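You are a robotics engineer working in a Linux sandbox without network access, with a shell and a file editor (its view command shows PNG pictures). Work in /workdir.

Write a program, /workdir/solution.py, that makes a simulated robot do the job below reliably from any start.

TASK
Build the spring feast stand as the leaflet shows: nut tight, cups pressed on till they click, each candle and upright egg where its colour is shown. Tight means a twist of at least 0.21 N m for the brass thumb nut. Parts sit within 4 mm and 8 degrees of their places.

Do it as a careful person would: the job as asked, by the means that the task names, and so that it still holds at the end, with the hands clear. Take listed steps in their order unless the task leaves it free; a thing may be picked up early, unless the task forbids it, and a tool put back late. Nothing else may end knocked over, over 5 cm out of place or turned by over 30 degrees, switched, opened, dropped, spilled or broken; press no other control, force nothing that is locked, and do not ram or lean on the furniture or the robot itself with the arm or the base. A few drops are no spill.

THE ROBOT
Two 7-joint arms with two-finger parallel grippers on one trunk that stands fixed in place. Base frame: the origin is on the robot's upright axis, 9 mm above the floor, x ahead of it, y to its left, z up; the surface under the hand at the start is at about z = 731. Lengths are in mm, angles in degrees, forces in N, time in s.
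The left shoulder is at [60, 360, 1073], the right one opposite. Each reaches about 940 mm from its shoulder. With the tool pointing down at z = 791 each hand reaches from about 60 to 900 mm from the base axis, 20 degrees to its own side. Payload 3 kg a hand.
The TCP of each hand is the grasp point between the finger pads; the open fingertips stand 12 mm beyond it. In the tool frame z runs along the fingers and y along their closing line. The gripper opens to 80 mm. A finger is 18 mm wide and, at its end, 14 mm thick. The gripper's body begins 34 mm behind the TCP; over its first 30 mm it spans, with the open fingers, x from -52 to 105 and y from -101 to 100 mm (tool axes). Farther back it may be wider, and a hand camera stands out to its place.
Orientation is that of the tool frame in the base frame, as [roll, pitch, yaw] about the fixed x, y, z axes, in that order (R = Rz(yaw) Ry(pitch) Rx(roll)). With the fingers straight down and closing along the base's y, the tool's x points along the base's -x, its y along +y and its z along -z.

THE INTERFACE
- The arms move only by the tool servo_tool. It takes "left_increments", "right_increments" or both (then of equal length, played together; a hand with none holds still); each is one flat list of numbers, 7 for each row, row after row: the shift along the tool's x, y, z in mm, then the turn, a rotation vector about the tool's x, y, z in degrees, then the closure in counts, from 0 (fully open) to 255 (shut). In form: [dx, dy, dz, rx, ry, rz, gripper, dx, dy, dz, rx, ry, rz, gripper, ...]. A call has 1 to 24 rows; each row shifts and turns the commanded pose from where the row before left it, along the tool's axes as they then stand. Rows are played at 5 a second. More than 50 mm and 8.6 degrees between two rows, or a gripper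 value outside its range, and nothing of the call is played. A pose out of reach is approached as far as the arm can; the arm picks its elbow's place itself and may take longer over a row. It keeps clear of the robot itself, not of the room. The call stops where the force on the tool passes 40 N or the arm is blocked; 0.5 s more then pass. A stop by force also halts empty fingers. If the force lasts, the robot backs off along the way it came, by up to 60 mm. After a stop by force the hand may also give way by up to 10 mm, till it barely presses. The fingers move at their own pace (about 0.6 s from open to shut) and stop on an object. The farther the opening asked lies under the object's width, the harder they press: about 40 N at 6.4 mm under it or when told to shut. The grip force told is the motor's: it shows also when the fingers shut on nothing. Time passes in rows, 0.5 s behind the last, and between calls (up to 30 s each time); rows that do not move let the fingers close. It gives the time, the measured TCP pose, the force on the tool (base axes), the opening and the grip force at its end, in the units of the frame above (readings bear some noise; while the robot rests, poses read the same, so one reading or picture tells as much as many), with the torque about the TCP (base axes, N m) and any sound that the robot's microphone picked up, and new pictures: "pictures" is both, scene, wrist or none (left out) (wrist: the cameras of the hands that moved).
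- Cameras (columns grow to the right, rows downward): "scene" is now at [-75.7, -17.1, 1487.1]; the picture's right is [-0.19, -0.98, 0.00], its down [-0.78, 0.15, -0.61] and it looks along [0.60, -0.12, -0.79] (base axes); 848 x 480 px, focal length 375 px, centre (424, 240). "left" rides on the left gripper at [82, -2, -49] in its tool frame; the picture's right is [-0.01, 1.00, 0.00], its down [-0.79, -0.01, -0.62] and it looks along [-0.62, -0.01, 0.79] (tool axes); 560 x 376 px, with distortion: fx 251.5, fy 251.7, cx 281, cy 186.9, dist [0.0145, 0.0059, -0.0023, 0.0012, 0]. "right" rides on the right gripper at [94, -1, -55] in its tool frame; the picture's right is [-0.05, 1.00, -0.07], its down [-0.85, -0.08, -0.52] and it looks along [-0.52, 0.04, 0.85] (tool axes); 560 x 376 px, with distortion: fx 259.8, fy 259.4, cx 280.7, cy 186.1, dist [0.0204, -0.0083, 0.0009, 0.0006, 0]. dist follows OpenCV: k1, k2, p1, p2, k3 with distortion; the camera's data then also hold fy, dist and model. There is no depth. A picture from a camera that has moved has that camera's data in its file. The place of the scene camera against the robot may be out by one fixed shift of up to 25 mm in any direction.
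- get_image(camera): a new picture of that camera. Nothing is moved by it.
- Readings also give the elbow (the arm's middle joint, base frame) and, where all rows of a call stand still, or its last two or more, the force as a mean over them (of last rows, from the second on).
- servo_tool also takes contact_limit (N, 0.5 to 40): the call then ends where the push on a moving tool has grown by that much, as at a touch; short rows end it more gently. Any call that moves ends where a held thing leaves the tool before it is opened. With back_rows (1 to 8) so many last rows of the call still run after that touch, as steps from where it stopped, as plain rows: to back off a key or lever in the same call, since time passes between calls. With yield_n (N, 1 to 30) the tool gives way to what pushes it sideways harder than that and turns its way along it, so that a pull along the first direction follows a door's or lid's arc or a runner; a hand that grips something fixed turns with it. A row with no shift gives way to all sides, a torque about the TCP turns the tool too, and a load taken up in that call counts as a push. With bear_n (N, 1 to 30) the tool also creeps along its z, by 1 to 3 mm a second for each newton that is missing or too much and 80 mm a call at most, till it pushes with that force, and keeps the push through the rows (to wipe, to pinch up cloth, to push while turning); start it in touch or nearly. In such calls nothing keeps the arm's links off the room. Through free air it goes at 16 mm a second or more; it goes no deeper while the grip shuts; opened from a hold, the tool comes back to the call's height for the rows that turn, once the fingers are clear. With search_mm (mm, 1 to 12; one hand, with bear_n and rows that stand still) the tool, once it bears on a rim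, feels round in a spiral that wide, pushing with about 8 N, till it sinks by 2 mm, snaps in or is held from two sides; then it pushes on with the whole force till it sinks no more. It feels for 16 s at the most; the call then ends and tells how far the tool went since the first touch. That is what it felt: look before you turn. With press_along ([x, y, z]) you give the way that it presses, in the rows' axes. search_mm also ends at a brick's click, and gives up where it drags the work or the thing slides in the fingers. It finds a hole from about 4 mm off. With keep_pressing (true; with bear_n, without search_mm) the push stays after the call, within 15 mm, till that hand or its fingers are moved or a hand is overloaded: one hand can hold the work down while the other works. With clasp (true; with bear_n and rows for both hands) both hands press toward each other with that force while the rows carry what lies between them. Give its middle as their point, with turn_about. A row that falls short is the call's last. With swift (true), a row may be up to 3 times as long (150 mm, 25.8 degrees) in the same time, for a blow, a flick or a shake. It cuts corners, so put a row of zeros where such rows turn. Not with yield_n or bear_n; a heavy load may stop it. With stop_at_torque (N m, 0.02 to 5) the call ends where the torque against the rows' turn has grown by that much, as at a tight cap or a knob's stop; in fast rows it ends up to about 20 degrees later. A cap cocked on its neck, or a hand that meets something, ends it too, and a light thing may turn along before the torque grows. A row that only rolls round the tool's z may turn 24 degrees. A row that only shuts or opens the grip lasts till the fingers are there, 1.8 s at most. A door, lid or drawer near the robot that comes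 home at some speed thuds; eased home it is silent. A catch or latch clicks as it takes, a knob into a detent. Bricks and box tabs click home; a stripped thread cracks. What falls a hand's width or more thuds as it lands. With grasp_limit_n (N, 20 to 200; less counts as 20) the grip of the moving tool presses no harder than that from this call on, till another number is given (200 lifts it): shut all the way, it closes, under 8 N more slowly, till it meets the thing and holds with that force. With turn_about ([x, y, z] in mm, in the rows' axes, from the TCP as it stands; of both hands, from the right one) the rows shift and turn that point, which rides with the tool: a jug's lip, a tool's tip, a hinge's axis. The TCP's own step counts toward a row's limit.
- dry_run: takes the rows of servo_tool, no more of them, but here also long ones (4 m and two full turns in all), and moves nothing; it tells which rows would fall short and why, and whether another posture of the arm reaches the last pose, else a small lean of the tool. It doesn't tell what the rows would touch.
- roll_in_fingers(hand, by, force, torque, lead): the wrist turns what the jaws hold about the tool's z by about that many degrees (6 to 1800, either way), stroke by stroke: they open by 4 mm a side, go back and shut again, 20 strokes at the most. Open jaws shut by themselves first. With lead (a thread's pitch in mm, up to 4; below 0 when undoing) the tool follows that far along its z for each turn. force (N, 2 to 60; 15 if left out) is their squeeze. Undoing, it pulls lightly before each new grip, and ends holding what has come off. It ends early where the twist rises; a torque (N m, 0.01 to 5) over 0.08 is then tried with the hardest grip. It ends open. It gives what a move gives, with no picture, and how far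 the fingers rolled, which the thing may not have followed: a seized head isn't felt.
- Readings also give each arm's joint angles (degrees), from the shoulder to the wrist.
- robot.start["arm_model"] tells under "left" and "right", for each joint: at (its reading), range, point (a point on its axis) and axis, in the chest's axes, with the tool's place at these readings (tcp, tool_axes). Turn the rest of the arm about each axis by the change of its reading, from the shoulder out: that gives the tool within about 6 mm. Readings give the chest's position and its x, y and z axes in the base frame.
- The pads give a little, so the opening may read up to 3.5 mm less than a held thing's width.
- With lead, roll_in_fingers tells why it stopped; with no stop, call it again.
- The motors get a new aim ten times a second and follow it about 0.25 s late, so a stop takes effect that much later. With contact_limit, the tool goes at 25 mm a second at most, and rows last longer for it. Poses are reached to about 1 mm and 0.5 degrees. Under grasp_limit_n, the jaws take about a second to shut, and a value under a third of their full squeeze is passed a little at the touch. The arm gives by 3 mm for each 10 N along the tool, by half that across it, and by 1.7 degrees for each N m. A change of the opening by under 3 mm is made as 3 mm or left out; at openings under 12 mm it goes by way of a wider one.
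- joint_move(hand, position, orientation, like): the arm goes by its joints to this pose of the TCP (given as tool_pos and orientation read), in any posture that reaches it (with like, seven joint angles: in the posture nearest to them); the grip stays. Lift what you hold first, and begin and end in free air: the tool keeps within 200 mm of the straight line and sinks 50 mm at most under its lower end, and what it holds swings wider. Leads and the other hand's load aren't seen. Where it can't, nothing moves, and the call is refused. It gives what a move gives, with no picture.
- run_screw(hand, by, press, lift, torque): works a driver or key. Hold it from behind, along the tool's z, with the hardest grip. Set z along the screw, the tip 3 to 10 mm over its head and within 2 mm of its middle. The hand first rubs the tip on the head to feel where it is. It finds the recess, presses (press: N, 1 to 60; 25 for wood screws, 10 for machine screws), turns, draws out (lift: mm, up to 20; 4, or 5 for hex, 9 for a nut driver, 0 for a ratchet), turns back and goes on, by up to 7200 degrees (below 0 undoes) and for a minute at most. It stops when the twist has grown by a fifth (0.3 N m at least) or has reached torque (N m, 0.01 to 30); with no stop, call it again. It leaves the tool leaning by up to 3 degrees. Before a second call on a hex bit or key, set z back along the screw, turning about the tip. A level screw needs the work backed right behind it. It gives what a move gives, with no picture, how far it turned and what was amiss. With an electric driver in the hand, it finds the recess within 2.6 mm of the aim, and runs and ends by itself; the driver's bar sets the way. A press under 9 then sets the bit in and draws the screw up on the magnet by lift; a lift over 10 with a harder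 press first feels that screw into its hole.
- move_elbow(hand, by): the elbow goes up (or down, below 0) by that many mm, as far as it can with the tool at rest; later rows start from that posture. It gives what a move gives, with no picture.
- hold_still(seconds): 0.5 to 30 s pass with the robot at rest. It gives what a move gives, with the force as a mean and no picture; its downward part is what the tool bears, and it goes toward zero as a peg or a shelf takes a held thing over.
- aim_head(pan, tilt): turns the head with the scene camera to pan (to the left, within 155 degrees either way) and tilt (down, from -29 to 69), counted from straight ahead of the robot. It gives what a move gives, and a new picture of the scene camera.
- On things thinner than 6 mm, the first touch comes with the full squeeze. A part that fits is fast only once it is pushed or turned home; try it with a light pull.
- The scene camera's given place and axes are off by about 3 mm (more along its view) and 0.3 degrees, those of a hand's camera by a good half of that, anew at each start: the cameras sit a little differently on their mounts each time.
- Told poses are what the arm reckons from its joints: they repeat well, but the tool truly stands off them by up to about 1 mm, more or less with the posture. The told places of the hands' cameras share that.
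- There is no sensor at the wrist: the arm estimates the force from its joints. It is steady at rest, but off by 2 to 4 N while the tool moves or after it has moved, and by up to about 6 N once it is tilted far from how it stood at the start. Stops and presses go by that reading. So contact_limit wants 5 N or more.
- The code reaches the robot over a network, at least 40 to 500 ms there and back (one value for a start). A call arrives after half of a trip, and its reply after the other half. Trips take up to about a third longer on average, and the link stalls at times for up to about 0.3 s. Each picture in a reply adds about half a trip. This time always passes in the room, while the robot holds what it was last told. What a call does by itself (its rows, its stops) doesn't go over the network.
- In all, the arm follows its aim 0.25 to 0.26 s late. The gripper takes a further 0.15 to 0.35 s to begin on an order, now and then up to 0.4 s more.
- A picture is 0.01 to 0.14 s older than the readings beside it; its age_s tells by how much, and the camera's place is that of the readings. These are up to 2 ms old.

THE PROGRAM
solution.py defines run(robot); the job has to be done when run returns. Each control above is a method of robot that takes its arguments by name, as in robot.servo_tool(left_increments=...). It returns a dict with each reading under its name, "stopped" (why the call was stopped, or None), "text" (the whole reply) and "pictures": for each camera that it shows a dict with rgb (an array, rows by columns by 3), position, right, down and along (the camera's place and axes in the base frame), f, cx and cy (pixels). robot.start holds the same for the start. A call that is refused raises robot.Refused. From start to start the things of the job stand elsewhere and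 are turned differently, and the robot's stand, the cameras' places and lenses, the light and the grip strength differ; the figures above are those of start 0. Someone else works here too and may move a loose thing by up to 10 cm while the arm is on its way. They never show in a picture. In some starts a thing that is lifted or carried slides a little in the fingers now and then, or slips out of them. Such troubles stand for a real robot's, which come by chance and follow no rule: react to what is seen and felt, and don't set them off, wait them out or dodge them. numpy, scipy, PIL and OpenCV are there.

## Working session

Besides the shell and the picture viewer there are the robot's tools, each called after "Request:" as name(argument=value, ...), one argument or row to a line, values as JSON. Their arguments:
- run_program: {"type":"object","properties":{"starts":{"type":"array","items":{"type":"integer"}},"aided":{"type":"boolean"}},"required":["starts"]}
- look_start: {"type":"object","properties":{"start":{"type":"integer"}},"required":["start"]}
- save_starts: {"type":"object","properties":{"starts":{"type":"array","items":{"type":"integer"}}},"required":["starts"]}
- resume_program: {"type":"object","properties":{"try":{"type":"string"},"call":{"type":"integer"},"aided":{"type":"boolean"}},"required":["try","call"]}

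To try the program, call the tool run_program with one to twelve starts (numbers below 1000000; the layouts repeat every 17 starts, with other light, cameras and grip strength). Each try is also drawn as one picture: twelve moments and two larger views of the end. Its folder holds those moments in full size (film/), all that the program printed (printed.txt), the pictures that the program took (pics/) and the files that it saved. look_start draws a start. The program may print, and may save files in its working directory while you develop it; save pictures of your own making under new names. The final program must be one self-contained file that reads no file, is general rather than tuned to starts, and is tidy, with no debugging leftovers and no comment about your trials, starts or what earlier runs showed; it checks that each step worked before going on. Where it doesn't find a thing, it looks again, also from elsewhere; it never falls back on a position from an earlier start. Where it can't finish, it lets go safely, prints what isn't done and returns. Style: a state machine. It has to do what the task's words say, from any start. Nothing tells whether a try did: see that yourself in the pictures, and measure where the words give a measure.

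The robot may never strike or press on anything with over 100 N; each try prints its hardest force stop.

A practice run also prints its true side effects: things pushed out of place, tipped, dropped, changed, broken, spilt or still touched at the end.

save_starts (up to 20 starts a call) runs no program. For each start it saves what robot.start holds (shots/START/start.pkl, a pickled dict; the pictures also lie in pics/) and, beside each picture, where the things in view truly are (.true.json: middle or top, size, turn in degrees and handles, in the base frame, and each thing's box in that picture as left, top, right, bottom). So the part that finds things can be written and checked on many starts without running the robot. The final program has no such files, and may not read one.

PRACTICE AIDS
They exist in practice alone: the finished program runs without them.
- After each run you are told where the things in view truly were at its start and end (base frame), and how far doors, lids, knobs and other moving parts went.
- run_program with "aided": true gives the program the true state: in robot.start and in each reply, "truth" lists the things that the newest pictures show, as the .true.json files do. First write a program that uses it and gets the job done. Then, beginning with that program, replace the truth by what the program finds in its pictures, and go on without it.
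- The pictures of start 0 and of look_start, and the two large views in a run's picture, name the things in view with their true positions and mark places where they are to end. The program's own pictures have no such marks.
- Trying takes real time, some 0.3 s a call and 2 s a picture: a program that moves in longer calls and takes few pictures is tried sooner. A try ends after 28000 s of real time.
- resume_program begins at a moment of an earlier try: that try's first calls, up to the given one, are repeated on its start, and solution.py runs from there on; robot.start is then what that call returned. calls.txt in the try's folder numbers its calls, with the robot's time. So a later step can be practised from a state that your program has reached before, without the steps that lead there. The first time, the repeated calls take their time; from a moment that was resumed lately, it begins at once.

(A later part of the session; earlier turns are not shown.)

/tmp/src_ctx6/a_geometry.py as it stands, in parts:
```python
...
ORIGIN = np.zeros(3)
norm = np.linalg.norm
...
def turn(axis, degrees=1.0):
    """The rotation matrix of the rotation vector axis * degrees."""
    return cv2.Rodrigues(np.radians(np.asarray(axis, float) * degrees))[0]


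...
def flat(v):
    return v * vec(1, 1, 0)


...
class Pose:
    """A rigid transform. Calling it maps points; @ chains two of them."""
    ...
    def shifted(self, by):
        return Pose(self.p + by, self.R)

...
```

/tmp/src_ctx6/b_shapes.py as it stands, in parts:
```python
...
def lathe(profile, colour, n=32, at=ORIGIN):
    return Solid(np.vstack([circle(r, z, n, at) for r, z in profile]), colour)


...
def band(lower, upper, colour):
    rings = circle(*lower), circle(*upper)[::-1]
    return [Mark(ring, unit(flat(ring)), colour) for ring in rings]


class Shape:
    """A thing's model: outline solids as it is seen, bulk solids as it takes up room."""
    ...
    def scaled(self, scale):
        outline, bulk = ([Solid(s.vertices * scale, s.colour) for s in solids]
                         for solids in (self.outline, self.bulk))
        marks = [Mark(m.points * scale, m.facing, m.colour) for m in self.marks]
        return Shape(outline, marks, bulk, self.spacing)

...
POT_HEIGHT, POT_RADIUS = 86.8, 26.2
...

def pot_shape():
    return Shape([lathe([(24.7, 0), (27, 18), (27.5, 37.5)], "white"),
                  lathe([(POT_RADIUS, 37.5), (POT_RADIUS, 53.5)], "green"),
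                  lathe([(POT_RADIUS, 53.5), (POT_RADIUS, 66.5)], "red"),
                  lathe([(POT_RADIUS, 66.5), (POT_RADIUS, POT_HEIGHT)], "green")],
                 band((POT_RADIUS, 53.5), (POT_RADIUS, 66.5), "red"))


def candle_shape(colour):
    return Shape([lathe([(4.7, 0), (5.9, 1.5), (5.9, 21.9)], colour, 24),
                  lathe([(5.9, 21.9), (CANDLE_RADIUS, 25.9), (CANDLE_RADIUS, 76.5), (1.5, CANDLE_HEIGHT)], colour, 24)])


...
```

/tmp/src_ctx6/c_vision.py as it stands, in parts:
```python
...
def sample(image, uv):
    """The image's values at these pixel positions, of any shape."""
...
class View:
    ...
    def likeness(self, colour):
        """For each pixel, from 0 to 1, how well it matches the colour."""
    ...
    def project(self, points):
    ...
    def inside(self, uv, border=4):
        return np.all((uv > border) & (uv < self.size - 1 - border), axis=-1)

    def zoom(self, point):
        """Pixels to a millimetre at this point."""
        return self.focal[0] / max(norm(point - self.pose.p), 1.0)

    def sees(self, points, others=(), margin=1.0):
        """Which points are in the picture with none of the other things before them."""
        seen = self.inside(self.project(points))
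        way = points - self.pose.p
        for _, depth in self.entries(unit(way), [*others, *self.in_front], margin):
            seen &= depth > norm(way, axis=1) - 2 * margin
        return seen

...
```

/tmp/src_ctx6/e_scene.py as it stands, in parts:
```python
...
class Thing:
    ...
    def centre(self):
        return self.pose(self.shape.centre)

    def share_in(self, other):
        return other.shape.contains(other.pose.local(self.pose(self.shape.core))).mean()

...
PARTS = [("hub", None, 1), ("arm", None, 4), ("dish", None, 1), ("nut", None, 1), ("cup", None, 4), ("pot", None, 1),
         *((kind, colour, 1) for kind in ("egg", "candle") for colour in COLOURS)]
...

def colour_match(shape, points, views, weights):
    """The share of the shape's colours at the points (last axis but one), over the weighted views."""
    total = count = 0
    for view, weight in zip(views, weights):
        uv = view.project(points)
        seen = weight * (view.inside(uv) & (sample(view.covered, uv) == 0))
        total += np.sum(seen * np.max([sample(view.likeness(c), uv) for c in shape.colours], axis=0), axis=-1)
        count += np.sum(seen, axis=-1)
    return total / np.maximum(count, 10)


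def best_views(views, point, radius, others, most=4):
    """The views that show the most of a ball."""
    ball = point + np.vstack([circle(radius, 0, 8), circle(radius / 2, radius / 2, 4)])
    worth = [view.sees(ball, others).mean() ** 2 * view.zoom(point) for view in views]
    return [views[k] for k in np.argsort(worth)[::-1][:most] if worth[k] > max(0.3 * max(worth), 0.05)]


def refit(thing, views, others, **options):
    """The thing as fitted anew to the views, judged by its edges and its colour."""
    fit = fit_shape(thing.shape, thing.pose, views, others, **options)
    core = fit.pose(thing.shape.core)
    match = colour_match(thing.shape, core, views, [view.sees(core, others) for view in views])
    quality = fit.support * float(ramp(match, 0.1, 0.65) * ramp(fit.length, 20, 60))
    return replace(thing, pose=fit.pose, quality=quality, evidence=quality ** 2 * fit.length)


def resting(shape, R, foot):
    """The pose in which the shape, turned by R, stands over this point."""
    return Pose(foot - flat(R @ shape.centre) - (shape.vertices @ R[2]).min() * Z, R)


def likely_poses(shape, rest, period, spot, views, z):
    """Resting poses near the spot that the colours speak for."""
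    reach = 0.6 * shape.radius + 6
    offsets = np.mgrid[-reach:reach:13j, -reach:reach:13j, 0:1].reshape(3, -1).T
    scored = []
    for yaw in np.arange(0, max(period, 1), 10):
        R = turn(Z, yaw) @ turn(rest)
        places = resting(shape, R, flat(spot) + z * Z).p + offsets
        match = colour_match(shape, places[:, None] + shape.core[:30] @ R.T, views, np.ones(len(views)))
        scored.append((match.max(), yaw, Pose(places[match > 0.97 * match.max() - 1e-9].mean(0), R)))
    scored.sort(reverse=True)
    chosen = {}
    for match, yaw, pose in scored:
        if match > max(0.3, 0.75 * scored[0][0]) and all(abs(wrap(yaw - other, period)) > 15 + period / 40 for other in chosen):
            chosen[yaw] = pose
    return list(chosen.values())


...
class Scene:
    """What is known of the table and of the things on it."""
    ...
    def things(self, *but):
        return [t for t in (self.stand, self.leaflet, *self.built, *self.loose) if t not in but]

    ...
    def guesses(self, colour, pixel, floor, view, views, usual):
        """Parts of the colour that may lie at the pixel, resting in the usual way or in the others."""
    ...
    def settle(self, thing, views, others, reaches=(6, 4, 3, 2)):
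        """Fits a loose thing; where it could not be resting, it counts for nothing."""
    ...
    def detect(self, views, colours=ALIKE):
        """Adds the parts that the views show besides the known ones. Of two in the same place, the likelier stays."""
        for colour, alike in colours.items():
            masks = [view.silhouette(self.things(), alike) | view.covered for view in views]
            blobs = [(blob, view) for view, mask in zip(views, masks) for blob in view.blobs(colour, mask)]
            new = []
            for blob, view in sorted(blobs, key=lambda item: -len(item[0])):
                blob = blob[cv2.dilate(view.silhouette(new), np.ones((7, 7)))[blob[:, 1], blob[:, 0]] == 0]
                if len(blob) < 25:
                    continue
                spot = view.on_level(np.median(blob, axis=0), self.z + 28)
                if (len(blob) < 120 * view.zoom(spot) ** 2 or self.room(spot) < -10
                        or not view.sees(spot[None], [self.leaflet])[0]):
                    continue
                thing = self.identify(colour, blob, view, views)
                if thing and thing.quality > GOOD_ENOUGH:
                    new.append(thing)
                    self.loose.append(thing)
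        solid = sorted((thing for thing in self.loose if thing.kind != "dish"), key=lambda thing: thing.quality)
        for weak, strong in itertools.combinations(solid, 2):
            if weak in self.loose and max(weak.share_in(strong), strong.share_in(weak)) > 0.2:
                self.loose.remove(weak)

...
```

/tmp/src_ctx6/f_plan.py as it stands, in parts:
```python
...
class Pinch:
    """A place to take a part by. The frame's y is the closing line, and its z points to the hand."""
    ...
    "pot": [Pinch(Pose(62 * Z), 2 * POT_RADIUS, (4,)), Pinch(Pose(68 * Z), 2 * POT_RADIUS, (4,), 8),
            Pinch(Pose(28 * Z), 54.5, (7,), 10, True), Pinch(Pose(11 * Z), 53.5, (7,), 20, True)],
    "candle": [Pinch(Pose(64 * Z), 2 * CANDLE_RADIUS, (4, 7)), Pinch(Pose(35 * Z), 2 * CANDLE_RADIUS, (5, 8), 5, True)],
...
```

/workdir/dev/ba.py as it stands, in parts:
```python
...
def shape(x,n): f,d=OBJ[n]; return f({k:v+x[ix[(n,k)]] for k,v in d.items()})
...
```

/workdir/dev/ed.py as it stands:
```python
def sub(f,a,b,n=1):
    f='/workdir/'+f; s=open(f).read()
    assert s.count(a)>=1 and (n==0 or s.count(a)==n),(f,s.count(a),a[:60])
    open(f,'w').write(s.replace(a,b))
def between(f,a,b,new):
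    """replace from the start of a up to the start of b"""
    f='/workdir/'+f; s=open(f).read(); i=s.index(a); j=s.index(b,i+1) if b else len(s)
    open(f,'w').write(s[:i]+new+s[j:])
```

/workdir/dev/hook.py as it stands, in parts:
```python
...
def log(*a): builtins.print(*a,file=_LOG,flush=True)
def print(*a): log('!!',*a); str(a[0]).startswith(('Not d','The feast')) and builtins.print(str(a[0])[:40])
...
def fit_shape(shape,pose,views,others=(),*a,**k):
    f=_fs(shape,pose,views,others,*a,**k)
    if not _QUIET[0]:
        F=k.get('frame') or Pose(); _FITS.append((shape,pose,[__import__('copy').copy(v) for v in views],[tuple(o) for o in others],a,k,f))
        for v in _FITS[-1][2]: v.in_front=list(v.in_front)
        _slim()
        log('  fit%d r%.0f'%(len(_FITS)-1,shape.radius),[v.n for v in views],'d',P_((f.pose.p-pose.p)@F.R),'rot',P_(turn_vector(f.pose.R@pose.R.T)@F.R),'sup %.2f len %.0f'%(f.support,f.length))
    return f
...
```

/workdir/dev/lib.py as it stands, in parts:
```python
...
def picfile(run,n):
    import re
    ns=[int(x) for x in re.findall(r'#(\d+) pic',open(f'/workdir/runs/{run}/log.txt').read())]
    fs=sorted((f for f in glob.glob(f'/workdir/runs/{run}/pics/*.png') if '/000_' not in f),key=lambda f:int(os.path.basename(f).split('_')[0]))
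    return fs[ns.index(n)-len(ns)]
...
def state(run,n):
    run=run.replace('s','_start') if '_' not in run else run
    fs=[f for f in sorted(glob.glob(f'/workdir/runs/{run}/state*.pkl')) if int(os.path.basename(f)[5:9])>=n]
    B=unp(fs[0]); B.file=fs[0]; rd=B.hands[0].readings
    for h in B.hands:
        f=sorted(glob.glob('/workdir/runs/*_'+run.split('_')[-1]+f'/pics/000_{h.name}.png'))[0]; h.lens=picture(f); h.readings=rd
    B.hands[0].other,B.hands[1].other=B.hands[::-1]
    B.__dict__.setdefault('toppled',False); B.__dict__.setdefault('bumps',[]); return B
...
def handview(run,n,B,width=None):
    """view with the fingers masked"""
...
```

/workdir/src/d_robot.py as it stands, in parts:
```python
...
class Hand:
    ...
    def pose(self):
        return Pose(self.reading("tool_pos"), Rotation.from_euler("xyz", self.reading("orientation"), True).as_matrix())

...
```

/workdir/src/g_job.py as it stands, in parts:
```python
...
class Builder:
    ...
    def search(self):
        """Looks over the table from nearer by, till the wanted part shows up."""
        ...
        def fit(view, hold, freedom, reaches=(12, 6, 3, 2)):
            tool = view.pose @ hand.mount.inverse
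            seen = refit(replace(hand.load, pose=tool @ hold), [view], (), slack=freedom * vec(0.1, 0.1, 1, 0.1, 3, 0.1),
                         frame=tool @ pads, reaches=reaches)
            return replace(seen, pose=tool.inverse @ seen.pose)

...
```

View /workdir/v/a.png

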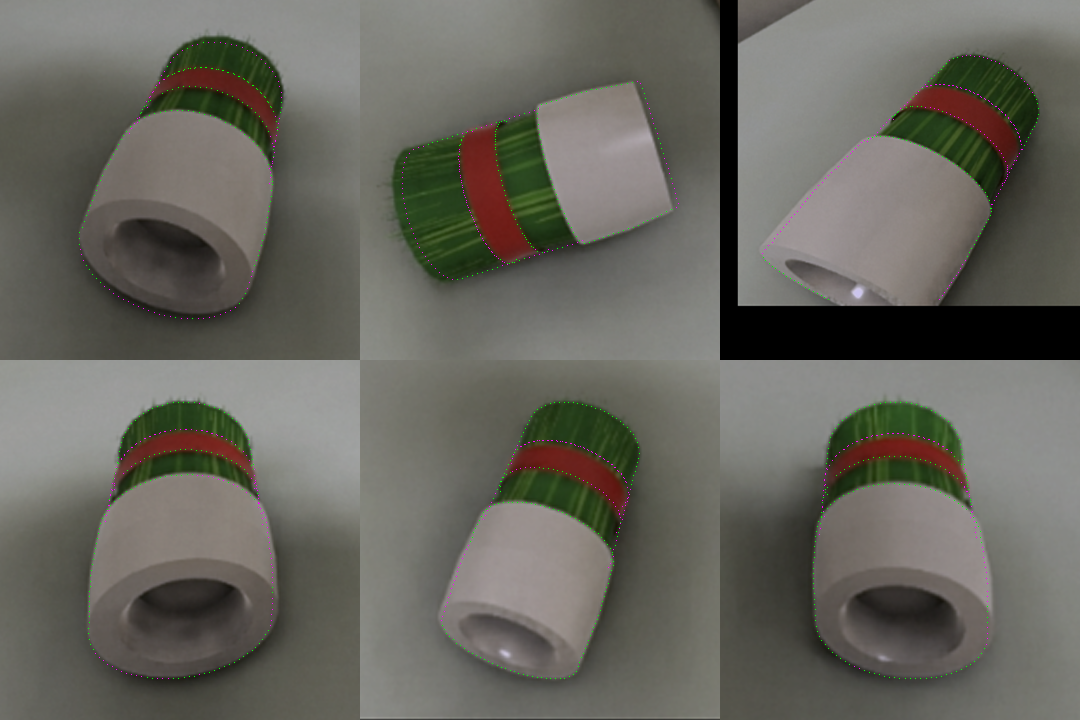

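```bash
cd /workdir && sed -n '/^class Shape/,/^def [a-z]*(/p' src/b_shapes.py | head -50; sed -n '/^def shape_of/,/^$/p' src/b_shapes.py; cat > /tmp/t.py <<'EOF'
exec(open('dev/lib.py').read())
import re
cases=[]
for f in sorted(glob.glob('runs/0[12]*/log.txt')):
    run=f.split('/')[1]; s=open(f).read()
    m=re.search(r'LOCATE pot #\d+.*?#(\d+) pic.*?#(\d+) pic\nPLAN pot #(\d+)',s,re.S)
    if m and run>='020':
        try:
            B=state(run,int(m[3])); t=B.thing; V=[handview(run,int(m[k]),B) for k in(1,2)]
            cases.append((run,B.scene.scale,t.pose,V,[tuple(o) for o in B.scene.things(t) if norm(o.centre-t.centre)<200]))
        except Exception as e: print(run,e)
B=state('028s22',785); S=B.scene
t=[t for t in S.loose if t.kind=='pot'][0]
for ns in ((787,789),(834,836),(740,742)):
    V=[handview('028s22',n,B) for n in ns]; cases.append(('22',S.scale,S.settle(t,V,[]).pose,V,[]))
def mk(p):
    r0,r1,r2,h1,g0,g1,rr,z1,z2,H=p
    g=lambda z:g0+(g1-g0)*(z-h1)/(H-h1)
    return Shape([lathe([(r0,0),(r1,18),(r2,h1)],"white"),lathe([(g0,h1),(g(z1),z1)],"green"),lathe([(rr,z1),(rr,z2)],"red"),lathe([(g(z2),z2),(g1,H)],"green")],band((rr,z1),(rr,z2),"red"))
def score(p,full=False):
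    sh=mk(p); r=[fit_shape(sh.scaled(s),P,V,o,(3,3,3,3,3,3),(3,2)).support for _,s,P,V,o in cases]
    return np.round(r,2) if full else np.mean(r)
p=np.array([24.7,27,27.5,37.5,26.2,26.2,26.2,53.5,66.5,86.8]); b=score(p); print([c[0] for c in cases],score(p,1))
t0=time.time()
for step in (0.8,0.4,0.4):
    for k in range(len(p)):
        for sg in(-1,1):
            ok=False
            while time.time()-t0<400:
                q=p.copy(); q[k]+=sg*step; s=score(q)
                if s<=b+0.001: break
                p,b,ok=q,s,True
            if ok: break
    print(p,b,score(p,1),flush=True)
EOF
python3 /tmp/t.py
```

```text
class Shape:
    """A thing's model: outline solids as it is seen, bulk solids as it takes up room."""

    def __init__(self, outline, marks=(), bulk=None, spacing=3.0):
        self.outline, self.marks, self.bulk, self.spacing = outline, marks, bulk or outline, spacing
        self.vertices = np.vstack([s.vertices for s in self.bulk])
        self.centre = (self.vertices.min(0) + self.vertices.max(0)) / 2
        self.radius = norm(self.vertices - self.centre, axis=1).max()

    def scaled(self, scale):
        outline, bulk = ([Solid(s.vertices * scale, s.colour) for s in solids]
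                         for solids in (self.outline, self.bulk))
        marks = [Mark(m.points * scale, m.facing, m.colour) for m in self.marks]
        return Shape(outline, marks, bulk, self.spacing)

    @cached_property
    def cloud(self):
        return np.vstack([s.surface(self.spacing) for s in self.bulk])

    @cached_property
    def core(self):
        """A few points spread through the coloured parts, a little under their surface."""
        points = np.vstack([s.centre + 0.75 * (s.surface(self.spacing) - s.centre)
                            for s in self.outline if s.colour != "white"])
        return points[np.random.default_rng(0).permutation(len(points))[:60]]

    @cached_property
    def colours(self):
        return sorted({s.colour for s in self.outline} - {"white"})

    def contains(self, points, margin=0.0):
        return np.any([(points @ s.planes[:, :3].T + s.planes[:, 3]).max(-1) < margin for s in self.bulk], axis=0)


# Nominal sizes; the whole set shares one scale, which is measured on the stand.
TRAY_RADIUS, TRAY_RIM, TRAY_FLOOR = 124.1, 14.4, 4.0
RING_CIRCLE, RING_TOP, EGG_SEAT = 84.7, 16.4, 5.3
STAR_CIRCLE = 90.0
FLANGE_TOP, ROD_TOP, ROD_RADIUS = 82.4, 129.6, 3.8
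HUB_HALF, HUB_HEIGHT, SOCKET_CIRCLE = 25.5, 20.0, 17.1
ARM_THICKNESS, ARM_TOP, TENON_LENGTH, ARM_REACH, DISC_TOP, PEG_TOP = 5.0, 9.0, 18.0, 76.2, 12.4, 18.3
DISH_HEIGHT, DISH_FLOOR, DISH_RADIUS = 27.7, 14.8, 46.2
NUT_HEIGHT, NUT_BOSS, NUT_RADIUS = 13.4, 3.6, 14.0
CUP_HEIGHT, CUP_FLOOR, CUP_RADIUS = 29.9, 10.0, 9.8
POT_HEIGHT, POT_RADIUS = 86.8, 26.2
CANDLE_HEIGHT, CANDLE_RADIUS = 84.0, 9.8
EGG_HEIGHT, EGG_RADIUS, EGG_WAIST = 51.7, 19.2, 23.0
QUARTERS = [turn(Z, 90 * k) for k in range(4)]
RING_PLACES = [turn(Z, 45 + 90 * k) @ (RING_CIRCLE * X) for k in range(4)]
COLOURS = ("red", "green", "blue", "yellow")
def shape_of(kind, colour=None, scale=1.0):
    return (BUILDERS[kind](colour) if colour else BUILDERS[kind]()).scaled(scale)

['020_start27', '020_start29', '022_start32', '027_start43', '028_start34', '028_start42', '028_start48', '22', '22', '22'] [0.15 0.14 0.65 0.67 0.64 0.58 0.65 0.51 0.47 0.62]
[25.5 27.8 27.5 38.3 26.2 26.2 26.2 51.9 63.3 86.8] 0.6421242768919662 [0.11 0.13 0.79 0.78 0.78 0.76 0.76 0.77 0.75 0.8 ]
[25.5 27.8 27.5 37.1 25.8 26.6 26.2 51.9 63.3 86.8] 0.6720513577857579 [0.12 0.12 0.81 0.79 0.79 0.78 0.78 0.84 0.81 0.88]
[25.5 27.8 27.5 36.3 25.8 26.6 26.2 51.9 63.3 86.8] 0.6822841990500501 [0.13 0.12 0.81 0.77 0.8  0.78 0.78 0.89 0.86 0.88]
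```

```bash
cd /workdir && cat > /tmp/e1.py <<'EOF'
exec(open('/workdir/dev/ed.py').read())
between('src/b_shapes.py','def pot_shape():','def candle_shape','''def pot_shape():
    ribbon = (POT_RADIUS, 51.9), (POT_RADIUS, 63.3)
    return Shape([lathe([(25.5, 0), (27.8, 18), (27.5, 36.5)], "white"), lathe([(25.8, 36.5), ribbon[0]], "green"),
                  lathe(ribbon, "red"), lathe([ribbon[1], (26.6, POT_HEIGHT)], "green")], band(*ribbon, "red"))


''')
sub('src/f_plan.py','Pinch(Pose(28 * Z), 54.5, (7,), 10, True), Pinch(Pose(11 * Z), 53.5, (7,), 20, True)','Pinch(Pose(27 * Z), 55.0, (7,), 10, True), Pinch(Pose(11 * Z), 54.5, (7,), 20, True)')
sub('src/b_shapes.py','''    def contains(self, points, margin=0.0):''','''    @cached_property
    def pale_parts(self):
        return [Shape([s]) for s in self.outline if s.colour == "white"]

    def contains(self, points, margin=0.0):''')
sub('src/e_scene.py','''    core = fit.pose(thing.shape.core)
    match = colour_match(thing.shape, core, views, [view.sees(core, others) for view in views])
''','''    match = colour_match(thing.shape, fit.pose, views, others)
''')
between('src/e_scene.py','def colour_match(','def best_views','''def colour_match(shape, pose, views, others=(), shifts=ORIGIN):
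    """The share of the shape's colours where the views should show them, for each of the small shifts."""
    core, total, count = pose(shape.core), 0, 0
    for view in views:
        uv = view.project(shifts[..., None, :] + core)
        seen = view.sees(core, [*others, *((part, pose) for part in shape.pale_parts)]) & view.inside(uv)
        total += np.sum(seen * np.max([sample(view.likeness(c), uv) for c in shape.colours], axis=0), axis=-1)
        count += np.sum(seen, axis=-1)
    return total / np.maximum(count, 10)


''')
sub('src/e_scene.py','''        R = turn(Z, yaw) @ turn(rest)
        places = resting(shape, R, flat(spot) + z * Z).p + offsets
        match = colour_match(shape, places[:, None] + shape.core[:30] @ R.T, views, np.ones(len(views)))
        scored.append((match.max(), yaw, Pose(places[match > 0.97 * match.max() - 1e-9].mean(0), R)))
''','''        pose = resting(shape, turn(Z, yaw) @ turn(rest), flat(spot) + z * Z)
        match = colour_match(shape, pose, views, shifts=offsets, points=30)
        scored.append((match.max(), yaw, pose.shifted(offsets[match > 0.97 * match.max() - 1e-9].mean(0))))
''')
sub('src/e_scene.py','others=(), shifts=ORIGIN):','others=(), shifts=ORIGIN, points=None):')
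sub('src/e_scene.py','core, total, count = pose(shape.core), 0, 0','core, total, count = pose(shape.core[:points]), 0, 0')
between('src/e_scene.py','''        solid = sorted((thing for thing in self.loose if thing.kind != "dish")''',None,'''        self.prune()

    def prune(self):
        """Of two things in the same place, only the likelier stays."""
        for weak, strong in itertools.combinations(sorted(self.loose, key=lambda thing: thing.quality), 2):
            hollow = (weak.kind == "dish") != (strong.kind == "dish")
            if weak in self.loose and not hollow and max(weak.share_in(strong), strong.share_in(weak)) > 0.2:
                self.loose.remove(weak)

    def named(self, name):
        """The loose things of this colour and kind, the likeliest first."""
        return sorted((thing for thing in self.loose if str(thing) == str(name)),
                      key=lambda thing: 0.15 * (thing.pose.tilt > 30) - thing.quality)

    def review(self, views, sought):
        """Brings the loose things up to date with fresh views. Doubtful ones have to hold their own against new guesses."""
        doubtful = []
        for thing in list(self.loose):
            others, core = self.things(thing), thing.pose(thing.shape.core)
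            showing = [view for view in views
                       if thing is sought or view.zoom(thing.centre) > 0.6 and view.sees(core, others).mean() > 0.7]
            if showing:
                fresh = self.settle(thing, showing, others)
                if len(showing) > 1 and fresh.quality > 0.65 and fresh.pose.tilt < 30:
                    thing.pose, thing.quality = fresh.pose, fresh.quality
                elif len(showing) > 1 or fresh.quality < 0.25:
                    self.loose.remove(thing)
                    doubtful += [fresh] if fresh.quality > 0.5 else []
        self.detect(views)
        self.loose += doubtful
        self.prune()
        if sought.colour == "red" and not self.named(sought):
            self.detect(views, {"red": ("red",)})  # it may lie on the copper tray


''')
sub('src/e_scene.py','''"""Adds the parts that the views show besides the known ones. Of two in the same place, the likelier stays."""''','''"""Adds the parts that the views show besides the known ones."""''')
EOF
python3 /tmp/e1.py; tail -c 200 /tmp/src_ctx6/e_scene.py | od -c | tail -3; cat > /tmp/t.py <<'EOF'
exec(open('dev/lib.py').read())
def show(S,c): print([(str(t),t.centre.round().tolist(),round(t.quality,2),round(t.pose.tilt)) for t in S.loose if norm(t.centre[:2]-c)<150])
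B=state('028s35',274); S=B.scene
V=[handview('028s35',n,B) for n in(280,282)]
t=[t for t in S.loose if t.kind=='arm'][0]; S.review(V,t); show(S,(315,350))
for ns in ((690,692),(726,728),(740,742),(787,789),(834,836)):
    B=state('028s22',683); S=B.scene; t0=time.time()
    S.review([handview('028s22',n,B) for n in ns],B.seats[-5]); show(S,(849,528)); print(time.time()-t0)
import re
ns=[int(x) for x in re.findall(r'#(\d+) pic',open('runs/028_start22/log.txt').read())][:8]
V=[handview('028s22',n,B,80) for n in ns]; t0=time.time(); S=Scene(V); S.detect(V); show(S,(849,528)); print(len(S.loose),time.time()-t0)
EOF
python3 /tmp/t.py
```

```text
0000260       l   i   e       o   n       t   h   e       c   o   p   p
0000300   e   r       t   r   a   y  \n
0000310
[('dish', [381.0, 420.0, 755.0], 0.89, 0), ('arm', [314.0, 350.0, 748.0], 0.63, 9)]
[('pot', [854.0, 534.0, 767.0], 0.82, 90)]
1.9739751815795898
[('pot', [849.0, 529.0, 769.0], 0.72, 91)]
1.9124977588653564
[('pot', [848.0, 529.0, 769.0], 0.89, 90)]
0.6062285900115967
[('pot', [850.0, 529.0, 769.0], 0.86, 91)]
2.7823774814605713
[('pot', [849.0, 529.0, 769.0], 0.86, 91)]
2.7695884704589844
[('green egg', [883.0, 516.0, 774.0], 0.51, 119)]
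20 31.08871579170227
```

```bash
cd /workdir && cat > dev/t12.py <<'EOF'
"""survey regression: python3 dev/t12.py run... ; compares with the run's own survey"""
exec(open('dev/lib.py').read())
import re, collections
def diff(loose):
    c=collections.Counter(str(t) for t in loose); w={(f'{b} {a}' if b else a):n for a,b,n in PARTS}
    return {k:c[k]-n for k,n in w.items() if c[k]!=n}
for run in sys.argv[1:]:
    run=run.replace('s','_start'); B=state(run,0)
    ns=[int(x) for x in re.findall(r'#(\d+) pic',open(f'runs/{run}/log.txt').read())][:8]
    V=[handview(run,n,B,80) for n in ns]; t0=time.time(); S=Scene(V); S.detect(V)
    print(run,'was',diff(B.scene.loose),'now',diff(S.loose),'%.0fs'%(time.time()-t0),flush=True)
EOF
(OMP_NUM_THREADS=1 python3 dev/t12.py 028s22 028s33 028s34 028s35 020s27 020s25 > /tmp/a.txt 2>&1 & OMP_NUM_THREADS=1 python3 dev/t12.py 028s36 028s42 028s45 028s48 020s29 022s32 > /tmp/b.txt 2>&1; wait); cat /tmp/a.txt /tmp/b.txt; sed -n '/^ALIGN red egg #41/,/^RELEASE/p' runs/028_start22/log.txt | cut -c1-120 | head -30;  sed -n '/^PICK arm #242/,/^ALIGN arm #289/p' runs/028_start22/log.txt | cut -c1-130
```

```text
028_start22 was {'pot': -1, 'green egg': 1} now {'pot': -1, 'green egg': 1} 32s
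028_start33 was {} now {} 13s
028_start34 was {} now {} 27s
028_start35 was {} now {} 31s
020_start27 was {} now {} 27s
020_start25 was {} now {} 19s
028_start36 was {'pot': -1, 'green egg': 1} now {'pot': -1, 'green egg': 1} 36s
028_start42 was {} now {} 20s
028_start45 was {} now {} 27s
028_start48 was {'nut': 1, 'cup': -1} now {'nut': 1, 'cup': -1} 20s
020_start29 was {} now {} 24s
022_start32 was {'hub': 1} now {} 26s
ALIGN red egg #41 t223
   #42 r servo 24 (485.8 7.6 936.5) F(-1 -0 -1) M 0.13 w 38.2 j3 16 j7 -123 
   #43 r servo 11 (544.1 191.6 910.5) F(1 -0 0) M 0.08 w 38.2 j3 32 j7 -200 
   #44 pic
   #45 r servo 6 (621.7 98.4 901.8) F(-0 0 0) M -0.05 w 38.2 j3 24 j7 -190 
   #46 pic
  hold red egg ref 40 q prior err(0.1 0.0 -0.1) tilt 12/12 dyaw -0
  fit4 r139 [44, 46] d (-1.0 0.6 0.0) rot (0.0 0.0 0.0) sup 0.95 len 3248
INSERT red egg #46 t246
!! insert (red egg): no free way for the hand
RECOVER red egg #46 t246
ALIGN red egg #46 t246
   #47 r servo 10 (621.2 115.2 908.5) F(-1 1 -1) M -0.12 w 38.2 j3 11 j7 -138 
   #48 pic
   #49 r servo 6 (512.4 205.0 889.9) F(-1 0 -1) M -0.04 w 38.2 j3 12 j7 -125 
   #50 pic
  hold red egg ref 40 q prior err(0.4 -0.1 -0.3) tilt 0/0 dyaw 0
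  fit5 r139 [48, 50] d (0.7 0.4 0.0) rot (0.0 0.0 -0.0) sup 0.98 len 3136
INSERT red egg #50 t258
   #51 r servo 7 (594.6 167.0 809.2) F(-0 1 -1) M -0.13 w 38.2 j3 9 j7 -131 
   #52 r servo 4 contac=9.0 (595.5 165.9 793.7) F(-1 0 -0) M -0.07 w 38.2 j3 9 j7 -131 
   #53 r servo 14 contac=6.5 (595.5 165.7 775.8) F(-1 0 0) M -0.1 w 38.2 j3 9 j7 -131 {'stopped': 'stopped in row 10 (ri
RELEASE red egg #53 t266
PICK arm #242 t723
   #243 l servo 1 (672.0 394.9 878.1) F(0 -3 -0) M 0.14 w 40.5 j3 21 j7 -48 
   #244 l servo 24 (664.4 324.8 820.0) F(2 -2 0) M 0.1 w 40.5 j3 -36 j7 113 
   #245 l servo 1 (664.3 325.5 794.9) F(2 -0 0) M 0.42 w 40.5 j3 -34 j7 113 
  posture from [-24.  24.  21. 125.  12.  16. -48.] pred None real [ 37.  44. -34. 107.  23.  46. 113.] min j6 12 max j4 127 rows 
   #246 pic
  fit41 r48 [246] d (-0.7 0.1 -0.1) rot (0.4 -0.9 0.3) sup 0.87 len 361
   #247 l servo 13 contac=9.0 (660.5 329.8 765.7) F(2 -1 1) M 0.14 w 40.5 j3 -33 j7 112 
   #248 l servo 1 grasp_=200 (661.3 329.5 766.2) F(2 -1 0) M 0.15 w 21.4 j3 -33 j7 112 
   #249 pic
   #250 l servo 8 (661.0 329.4 815.5) F(0 -1 -2) M 0.12 w 21.4 j3 -36 j7 113 
HAND_OVER arm #250 t740
!! hand_over (arm): no free way for the hand
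RECOVER arm #250 t797
   #251 l servo 14 contac=18.0 (660.3 328.8 850.7) F(1 0 1) M -0.14 w 21.4 j3 -38 j7 114 
HAND_OVER arm #251 t838
!! hand_over (arm): no free way for the hand
RECOVER arm #251 t883
   #252 l servo 14 contac=18.0 (659.7 329.4 886.8) F(1 -1 -1) M 0.13 w 21.4 j3 -40 j7 115 
SET_ASIDE arm #252 t926
   #253 l servo 19 (478.8 481.2 1073.4) F(1 -2 1) M -0.11 w 21.4 j3 -50 j7 4 
   #254 l joint 0 (479.8 480.4 1072.6) F(1 -3 -1) M -0.02 w 21.4 j3 -12 j7 -12 
   #255 pic
  hold arm ref 249 q 0.51 0.35 0.56 0.31 0.34 0.20 0.26 0.27 prior err(0.4 1.8 0.2) tilt 90/87 dyaw 3
!! set_aside (arm): there is no room to put the part down
RECOVER arm #255 t940
SET_ASIDE arm #255 t940
   #256 pic
  hold arm ref 249 q 0.51 0.35 0.56 0.45 0.33 0.20 0.26 0.27 prior err(0.4 1.8 0.2) tilt 90/87 dyaw 3
!! set_aside (arm): there is no room to put the part down
RECOVER arm #256 t946
SET_ASIDE arm #256 t946
   #257 pic
  hold arm ref 249 q 0.51 0.34 0.56 0.35 0.35 0.20 0.26 0.28 prior err(0.4 1.8 0.2) tilt 90/87 dyaw 3
   #258 l servo 22 (387.1 311.7 783.7) F(2 -2 0) M 0.15 w 21.4 j3 -3 j7 -124 
   #259 l servo 15 contac=6.5 (388.5 312.4 758.2) F(1 -1 0) M -0.03 w 21.4 j3 -2 j7 -135 {'stopped': 'stopped in row 13 (left hand
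   #260 l servo 1 (388.5 312.4 758.5) F(1 -2 2) M 0.06 w 31.3 j3 -2 j7 -135 
   #261 l servo 6 (386.0 323.3 796.0) F(0 -2 0) M 0.02 w 31.5 j3 -4 j7 -121 
CHOOSE arm #261 t969
LOCATE arm #261 t969
   #262 l servo 9 (405.5 288.8 870.3) F(-1 -2 0) M -0.08 w 31.5 j3 -11 j7 -120 
   #263 pic
   #264 l servo 6 (451.0 261.8 870.1) F(0 -2 -1) M -0.04 w 31.5 j3 -10 j7 -136 
   #265 pic
PLAN arm #265 t979
  = arm (411.4 277.7 747.2) tilt 89.0 q 0.87 err(-0.6 -0.3 -0.8) tilt 89/90 dyaw 0 | HAND_OVER cost 94 lean 4 spin -63
PICK arm #265 t982
   #266 l servo 1 (450.9 262.0 870.1) F(0 -2 -1) M -0.02 w 40.5 j3 -10 j7 -136 
   #267 l servo 15 (389.0 306.0 787.4) F(-0 -1 2) M 0.28 w 40.5 j3 -0 j7 -42 
   #268 pic
  fit42 r48 [268] d (0.2 -0.5 -0.1) rot (0.3 -0.4 -0.2) sup 0.84 len 439
   #269 l servo 12 contac=9.0 (386.7 307.3 758.9) F(-0 -1 2) M 0.14 w 40.5 j3 -5 j7 -37 
   #270 l servo 1 grasp_=200 (386.7 307.4 759.0) F(-1 -1 1) M 0.21 w 21.4 j3 -6 j7 -37 
   #271 pic
   #272 l servo 8 (387.2 307.1 808.0) F(0 -1 -2) M -0.17 w 21.4 j3 0 j7 -42 
HAND_OVER arm #272 t994
   #273 l servo 17 (498.9 -120.2 981.8) F(1 -2 1) M -0.02 w 21.4 j3 16 j7 -10 
   #274 pic
  hold arm ref 271 q 0.67 0.42 0.71 0.68 0.48 0.40 0.17 0.41 prior err(-0.3 0.8 -1.9) tilt 44/44 dyaw 4 SLID (0.7 -0.0 2.9) r4.6 n
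   #275 r servo 1 (481.5 -322.6 1074.6) F(0 -0 1) M -0.17 w 14.5 j3 -6 j7 7 
   #276 r servo 24 (574.3 -223.7 1107.8) F(2 2 -2) M 0.0 w 14.5 j3 -23 j7 -155 
   #277 r servo 6 (545.9 -214.6 990.9) F(3 -1 -0) M 0.29 w 14.5 j3 -26 j7 -181 
   #278 r servo 3 (518.2 -236.1 964.7) F(2 -1 -1) M 0.16 w 14.5 j3 -27 j7 -186 
   #279 pic
   #280 r servo 6 (574.6 -193.6 1020.3) F(2 0 -0) M 0.12 w 14.5 j3 -24 j7 -176 
   #281 pic
   #282 r servo 4 (546.3 -214.6 991.9) F(2 -0 -2) M 0.2 w 14.5 j3 -25 j7 -181 
   #283 pic
  fit43 r48 [279, 281, 283] d (0.6 0.4 0.5) rot (0.1 -0.1 -0.6) sup 0.88 len 1014
   #284 r servo 2 (547.4 -199.2 980.0) F(3 -0 -0) M 0.39 w 14.5 j3 -24 j7 -182 
   #285 r servo 14 contac=9.0 (549.9 -173.0 958.3) F(3 -1 -0) M 0.35 w 14.5 j3 -22 j7 -184 
   #286 r servo 1 grasp_=200 (549.7 -173.1 958.4) F(2 -0 -0) M 0.26 w 4.4 j3 -21 j7 -184 
   #287 pic
   #288 l servo 1 (498.9 -120.3 981.8) F(2 -2 1) M -0.2 w 31.3 j3 16 j7 -10 
   #289 l servo 15 (554.9 -69.3 1047.0) F(0 -2 -1) M 0.07 w 31.3 j3 14 j7 -8 
ALIGN arm #289 t1044
```

```bash
cd /workdir && sed -n '/^INSERT arm #222/,/^RELEASE/p' runs/028_start35/log.txt | grep -E "6\.5|fit|^[A-Z]" | cut -c1-90;  sed -n '/^ALIGN arm #289/,/^RELEASE/p' runs/028_start22/log.txt | grep -E "=6\.5|fit|hold|^[A-Z]" | cut -c1-130; sed -n '/^def hub_shape/,/^def dish_shape/p' src/b_shapes.py; grep -h -A1 "^  fit.* r1[23][0-9] " runs/028*/log.txt | grep " r3[5-9] " | awk '{print $(NF-11),$(NF-10),$(NF-9),$(NF-4),$(NF-2)}' | tr '\n' ';'
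```

```text
INSERT arm #222 t610
   #225 l servo 16 contac=6.5 (497.4 20.3 865.3) F(1 -1 1) M -0.09 w 4.0 j3 28 j7 42 {'sto
   #228 l servo 16 contac=6.5 (498.5 20.4 865.5) F(3 -3 1) M -0.08 w 4.0 j3 28 j7 42 {'sto
   #231 l servo 16 contac=6.5 (496.6 20.6 865.5) F(1 -3 3) M -0.11 w 4.0 j3 28 j7 42 {'sto
   #234 l servo 16 contac=6.5 (497.2 22.1 865.5) F(2 -1 2) M -0.04 w 4.0 j3 28 j7 41 {'sto
   #237 l servo 16 contac=6.5 (497.3 19.8 865.4) F(3 -1 2) M -0.08 w 4.0 j3 28 j7 42 {'sto
   #240 l servo 16 contac=6.5 (499.3 20.5 865.5) F(2 -3 2) M 0.01 w 4.0 j3 28 j7 41 {'stop
   #243 l servo 16 contac=6.5 (495.4 20.8 865.4) F(2 -1 2) M -0.04 w 4.0 j3 28 j7 42 {'sto
   #246 l servo 16 contac=6.5 (498.0 21.4 865.5) F(2 -1 3) M -0.06 w 4.0 j3 27 j7 42 {'sto
   #249 l servo 16 contac=6.5 (496.5 20.1 865.4) F(2 -1 2) M -0.04 w 4.0 j3 28 j7 41 {'sto
   #252 l servo 16 contac=6.5 (497.8 19.6 865.3) F(2 -2 2) M -0.05 w 4.0 j3 27 j7 42 {'sto
   #255 l servo 16 contac=6.5 (496.6 21.4 865.4) F(1 -1 2) M -0.06 w 4.0 j3 27 j7 41 {'sto
RECOVER arm #256 t669
ALIGN arm #257 t673
  fit42 r131 [259, 261] d (0.1 0.3 -0.0) rot (-0.0 -0.0 0.0) sup 0.66 len 2860
  fit43 r36 [259, 261] d (0.3 0.0 0.0) rot (-0.0 -0.0 0.5) sup 0.47 len 933
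INSERT arm #262 t681
   #265 l servo 17 contac=6.5 (496.7 19.4 847.5) F(0 -1 2) M 0.03 w 4.0 j3 26 j7 42 {'stop
RELEASE arm #265 t691
ALIGN arm #289 t1044
  hold arm ref 287 q 0.28 0.04 0.03 0.07 0.09 0.05 0.01 0.12 prior err(-0.8 1.9 -0.0) tilt 8/9 dyaw 1
  fit44 r139 [292, 294] d (0.1 0.5 -0.0) rot (0.0 0.0 -0.2) sup 0.62 len 2204
  fit45 r38 [292, 294] d (0.3 0.5 0.0) rot (0.0 0.0 -1.4) sup 0.86 len 839
INSERT arm #295 t1060
   #298 r servo 16 contac=6.5 (515.3 108.7 879.9) F(1 -2 1) M -0.13 w 4.4 j3 -14 j7 -146 {'stopped': 'stopped in row 5 (right hand
   #301 r servo 16 contac=6.5 (513.9 108.5 879.7) F(2 -3 2) M -0.1 w 4.4 j3 -14 j7 -146 {'stopped': 'stopped in row 5 (right hand)
   #304 r servo 16 contac=6.5 (516.4 108.6 879.9) F(2 -2 0) M -0.02 w 4.4 j3 -13 j7 -146 {'stopped': 'stopped in row 5 (right hand
   #307 r servo 16 contac=6.5 (514.5 107.6 879.8) F(2 -3 1) M -0.23 w 4.4 j3 -13 j7 -145 {'stopped': 'stopped in row 5 (right hand
   #310 r servo 16 contac=6.5 (515.3 109.8 879.9) F(1 -2 1) M -0.24 w 4.4 j3 -13 j7 -145 {'stopped': 'stopped in row 5 (right hand
   #313 r servo 16 contac=6.5 (513.1 108.7 879.7) F(1 -2 0) M -0.11 w 4.4 j3 -12 j7 -145 {'stopped': 'stopped in row 5 (right hand
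   #316 r servo 16 contac=6.5 (518.0 108.5 879.8) F(2 -2 1) M -0.08 w 4.4 j3 -12 j7 -145 {'stopped': 'stopped in row 5 (right hand
   #319 r servo 16 contac=6.5 (513.7 108.0 879.9) F(2 -2 2) M -0.17 w 4.4 j3 -12 j7 -145 {'stopped': 'stopped in row 5 (right hand
   #322 r servo 16 contac=6.5 (515.4 109.3 879.7) F(2 -3 1) M -0.11 w 4.4 j3 -11 j7 -144 {'stopped': 'stopped in row 5 (right hand
   #325 r servo 16 contac=6.5 (514.4 110.1 879.6) F(2 -2 2) M -0.13 w 4.4 j3 -11 j7 -144 {'stopped': 'stopped in row 5 (right hand
   #328 r servo 16 contac=6.5 (516.7 107.5 879.7) F(2 -3 2) M 0.01 w 4.4 j3 -11 j7 -144 {'stopped': 'stopped in row 5 (right hand)
RECOVER arm #329 t1125
ALIGN arm #330 t1130
  hold arm ref 287 q 0.32 0.12 0.14 0.07 0.08 0.08 0.04 0.45 prior err(-0.3 1.9 0.3) tilt 0/0 dyaw -0 SLID (-3.6 -0.1 -5.2) r-14.9
  fit46 r139 [332, 334] d (-0.8 0.0 -0.0) rot (0.0 -0.0 0.0) sup 0.60 len 2149
  fit47 r38 [332, 334] d (0.5 -0.0 -0.0) rot (0.0 0.0 0.2) sup 0.80 len 886
INSERT arm #335 t1136
   #338 r servo 17 contac=6.5 (513.7 107.7 878.4) F(1 -2 1) M -0.06 w 4.4 j3 -14 j7 -138 {'stopped': 'stopped in row 8 (right hand
   #341 r servo 14 contac=6.5 (511.7 107.7 878.4) F(0 -0 1) M -0.15 w 4.4 j3 -13 j7 -137 {'stopped': 'stopped in row 5 (right hand
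   #344 r servo 14 contac=6.5 (514.1 108.1 878.5) F(-0 0 1) M 0.07 w 4.4 j3 -13 j7 -137 {'stopped': 'stopped in row 5 (right hand)
   #347 r servo 14 contac=6.5 (513.1 106.4 878.2) F(1 -2 2) M -0.12 w 4.4 j3 -13 j7 -137 {'stopped': 'stopped in row 5 (right hand
   #350 r servo 14 contac=6.5 (513.1 108.3 878.2) F(0 -0 1) M -0.09 w 4.4 j3 -12 j7 -136 {'stopped': 'stopped in row 5 (right hand
   #353 r servo 14 contac=6.5 (511.2 106.7 878.1) F(0 -0 2) M -0.29 w 4.4 j3 -12 j7 -137 {'stopped': 'stopped in row 5 (right hand
   #356 r servo 14 contac=6.5 (515.8 108.4 878.3) F(1 0 1) M -0.01 w 4.4 j3 -12 j7 -137 {'stopped': 'stopped in row 5 (right hand)
   #359 r servo 14 contac=6.5 (511.6 106.3 878.1) F(2 -1 2) M 0.02 w 4.4 j3 -11 j7 -136 {'stopped': 'stopped in row 5 (right hand)
   #362 r servo 14 contac=6.5 (514.6 108.8 878.2) F(0 -1 2) M -0.21 w 4.4 j3 -11 j7 -136 {'stopped': 'stopped in row 5 (right hand
   #365 r servo 14 contac=6.5 (512.2 108.4 878.3) F(-0 -1 1) M 0.0 w 4.4 j3 -11 j7 -136 {'stopped': 'stopped in row 5 (right hand)
   #368 r servo 14 contac=6.5 (514.1 106.2 878.2) F(0 0 2) M -0.06 w 4.4 j3 -10 j7 -136 {'stopped': 'stopped in row 5 (right hand)
RECOVER arm #369 t1204
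SET_ASIDE arm #375 t1237
  hold arm ref 335 q 0.48 0.27 0.30 0.14 0.44 0.44 0.10 0.46 prior err(-3.9 1.7 -4.1) tilt 3/12 dyaw 1 SLID (-0.9 -0.0 2.0) r-5.5 
   #378 r servo 15 contac=6.5 (772.6 -450.7 783.2) F(-0 -1 1) M 0.0 w 4.4 j3 1 j7 -108 {'stopped': 'stopped in row 15 (right hand)
CHOOSE arm #380 t1253
LOCATE arm #380 t1253
PLAN arm #384 t1260
PICK arm #384 t1261
  fit48 r48 [387] d (-0.1 0.6 -0.5) rot (0.5 0.3 0.1) sup 0.96 len 684
ALIGN arm #391 t1272
  hold arm ref 390 q 0.90 0.74 prior err(0.1 0.7 -0.9) tilt 0/0 dyaw -0
  fit49 r139 [393, 395] d (0.5 -1.2 0.0) rot (-0.0 0.0 -0.3) sup 0.68 len 2562
  fit50 r38 [393, 395] d (-0.6 0.5 -0.0) rot (-0.0 -0.0 -0.1) sup 0.89 len 894
INSERT arm #396 t1283
   #399 r servo 17 contac=6.5 (511.9 106.6 860.1) F(2 1 2) M -0.1 w 4.4 j3 -9 j7 42 {'stopped': 'stopped in row 12 (right hand): t
RELEASE arm #399 t1293
def hub_shape():
    holes = [rectangle(-6.4, 6.4, -6.4, 6.4, 0)]
    holes += [rectangle(SOCKET_CIRCLE - 4.2, SOCKET_CIRCLE + 4.2, -2.9, 2.9, 0) @ R.T for R in QUARTERS]
    marks = [patch(hole + HUB_HEIGHT * Z, "dark") for hole in holes] + [patch(hole, "dark", -Z) for hole in holes]
    return Shape([block(-HUB_HALF, HUB_HALF, -HUB_HALF, HUB_HALF, 0, HUB_HEIGHT, "walnut")], marks)


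def arm_shape():
    """The origin is where the tenon leaves the hub; x runs out to the peg."""
    upper = [(-4.05, ARM_TOP), (15.8, ARM_TOP), (35.2, -3.55), (54.9, -3.55), (69.3, 5.1), (80.3, 5.1)]
    lower = [(-4.05, 0), (15.6, 0), (35.2, -12.5), (55, -12.5), (69.8, -3.5), (80.3, -3.5)]
    bar = [prism(upper[i:i + 2] + lower[i:i + 2], ARM_THICKNESS, "brass") for i in range(5)]
    tenon = [(side * x, z) for x, z in ((4.05, 0), (4.05, 2.5 - TENON_LENGTH), (2.75, -TENON_LENGTH)) for side in (-1, 1)]
    at = ARM_REACH * X
    head = [lathe([(4, 3.7), (8.7, 9.1), (8.7, DISC_TOP)], "brass", 24, at),
            lathe([(3.1, DISC_TOP), (3.1, PEG_TOP - 2), (1.8, PEG_TOP)], "brass", 12, at)]
    return Shape(bar + [prism(tenon, ARM_THICKNESS, "brass")] + head)


def dish_shape():
d (0.2 -0.1 0.3) 0.96;d (-0.6 0.0 0.3) 0.73;d (-0.2 -0.9 0.7) 0.50;d (0.3 0.5 -1.4) 0.86;d (0.5 -0.0 0.2) 0.80;d (-0.6 0.5 -0.1) 0.89;d (-0.1 -0.1 0.3) 0.89;d (-0.0 0.7 -0.9) 0.66;d (-0.6 -1.1 -0.2) 0.78;d (0.3 0.3 0.3) 0.69;d (0.4 0.8 0.1) 0.81;d (0.5 0.1 1.2) 0.56;d (-0.9 0.9 1.0) 0.80;d (-0.3 0.2 -2.9) 0.50;d (0.5 0.1 0.4) 0.87;d (-1.6 1.0 -0.9) 0.64;d (0.0 -0.1 -0.3) 0.66;d (1.4 -1.0 2.0) 0.54;d (0.3 0.0 0.5) 0.47;d (0.0 0.2 0.2) 0.96;d (-0.1 -0.4 0.7) 0.75;d (-0.0 0.2 1.2) 0.88;d (-0.1 -0.4 -0.9) 0.85;d (0.1 0.3 -0.0) 0.90;d (0.1 0.7 -0.9) 0.71;d (-0.2 -1.4 -0.0) 0.65;d (0.3 0.2 3.0) 0.92;d (0.1 -0.1 -0.0) 0.97;d (0.7 -0.0 -0.5) 0.68;d (-0.1 0.5 1.1) 0.86;d (0.1 -0.3 0.5) 0.69;d (0.1 0.1 0.1) 0.83;d (-0.3 -0.6 -0.2) 0.76;d (-0.1 0.0 -0.2) 0.72;d (-0.1 0.1 -0.2) 0.74;
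```

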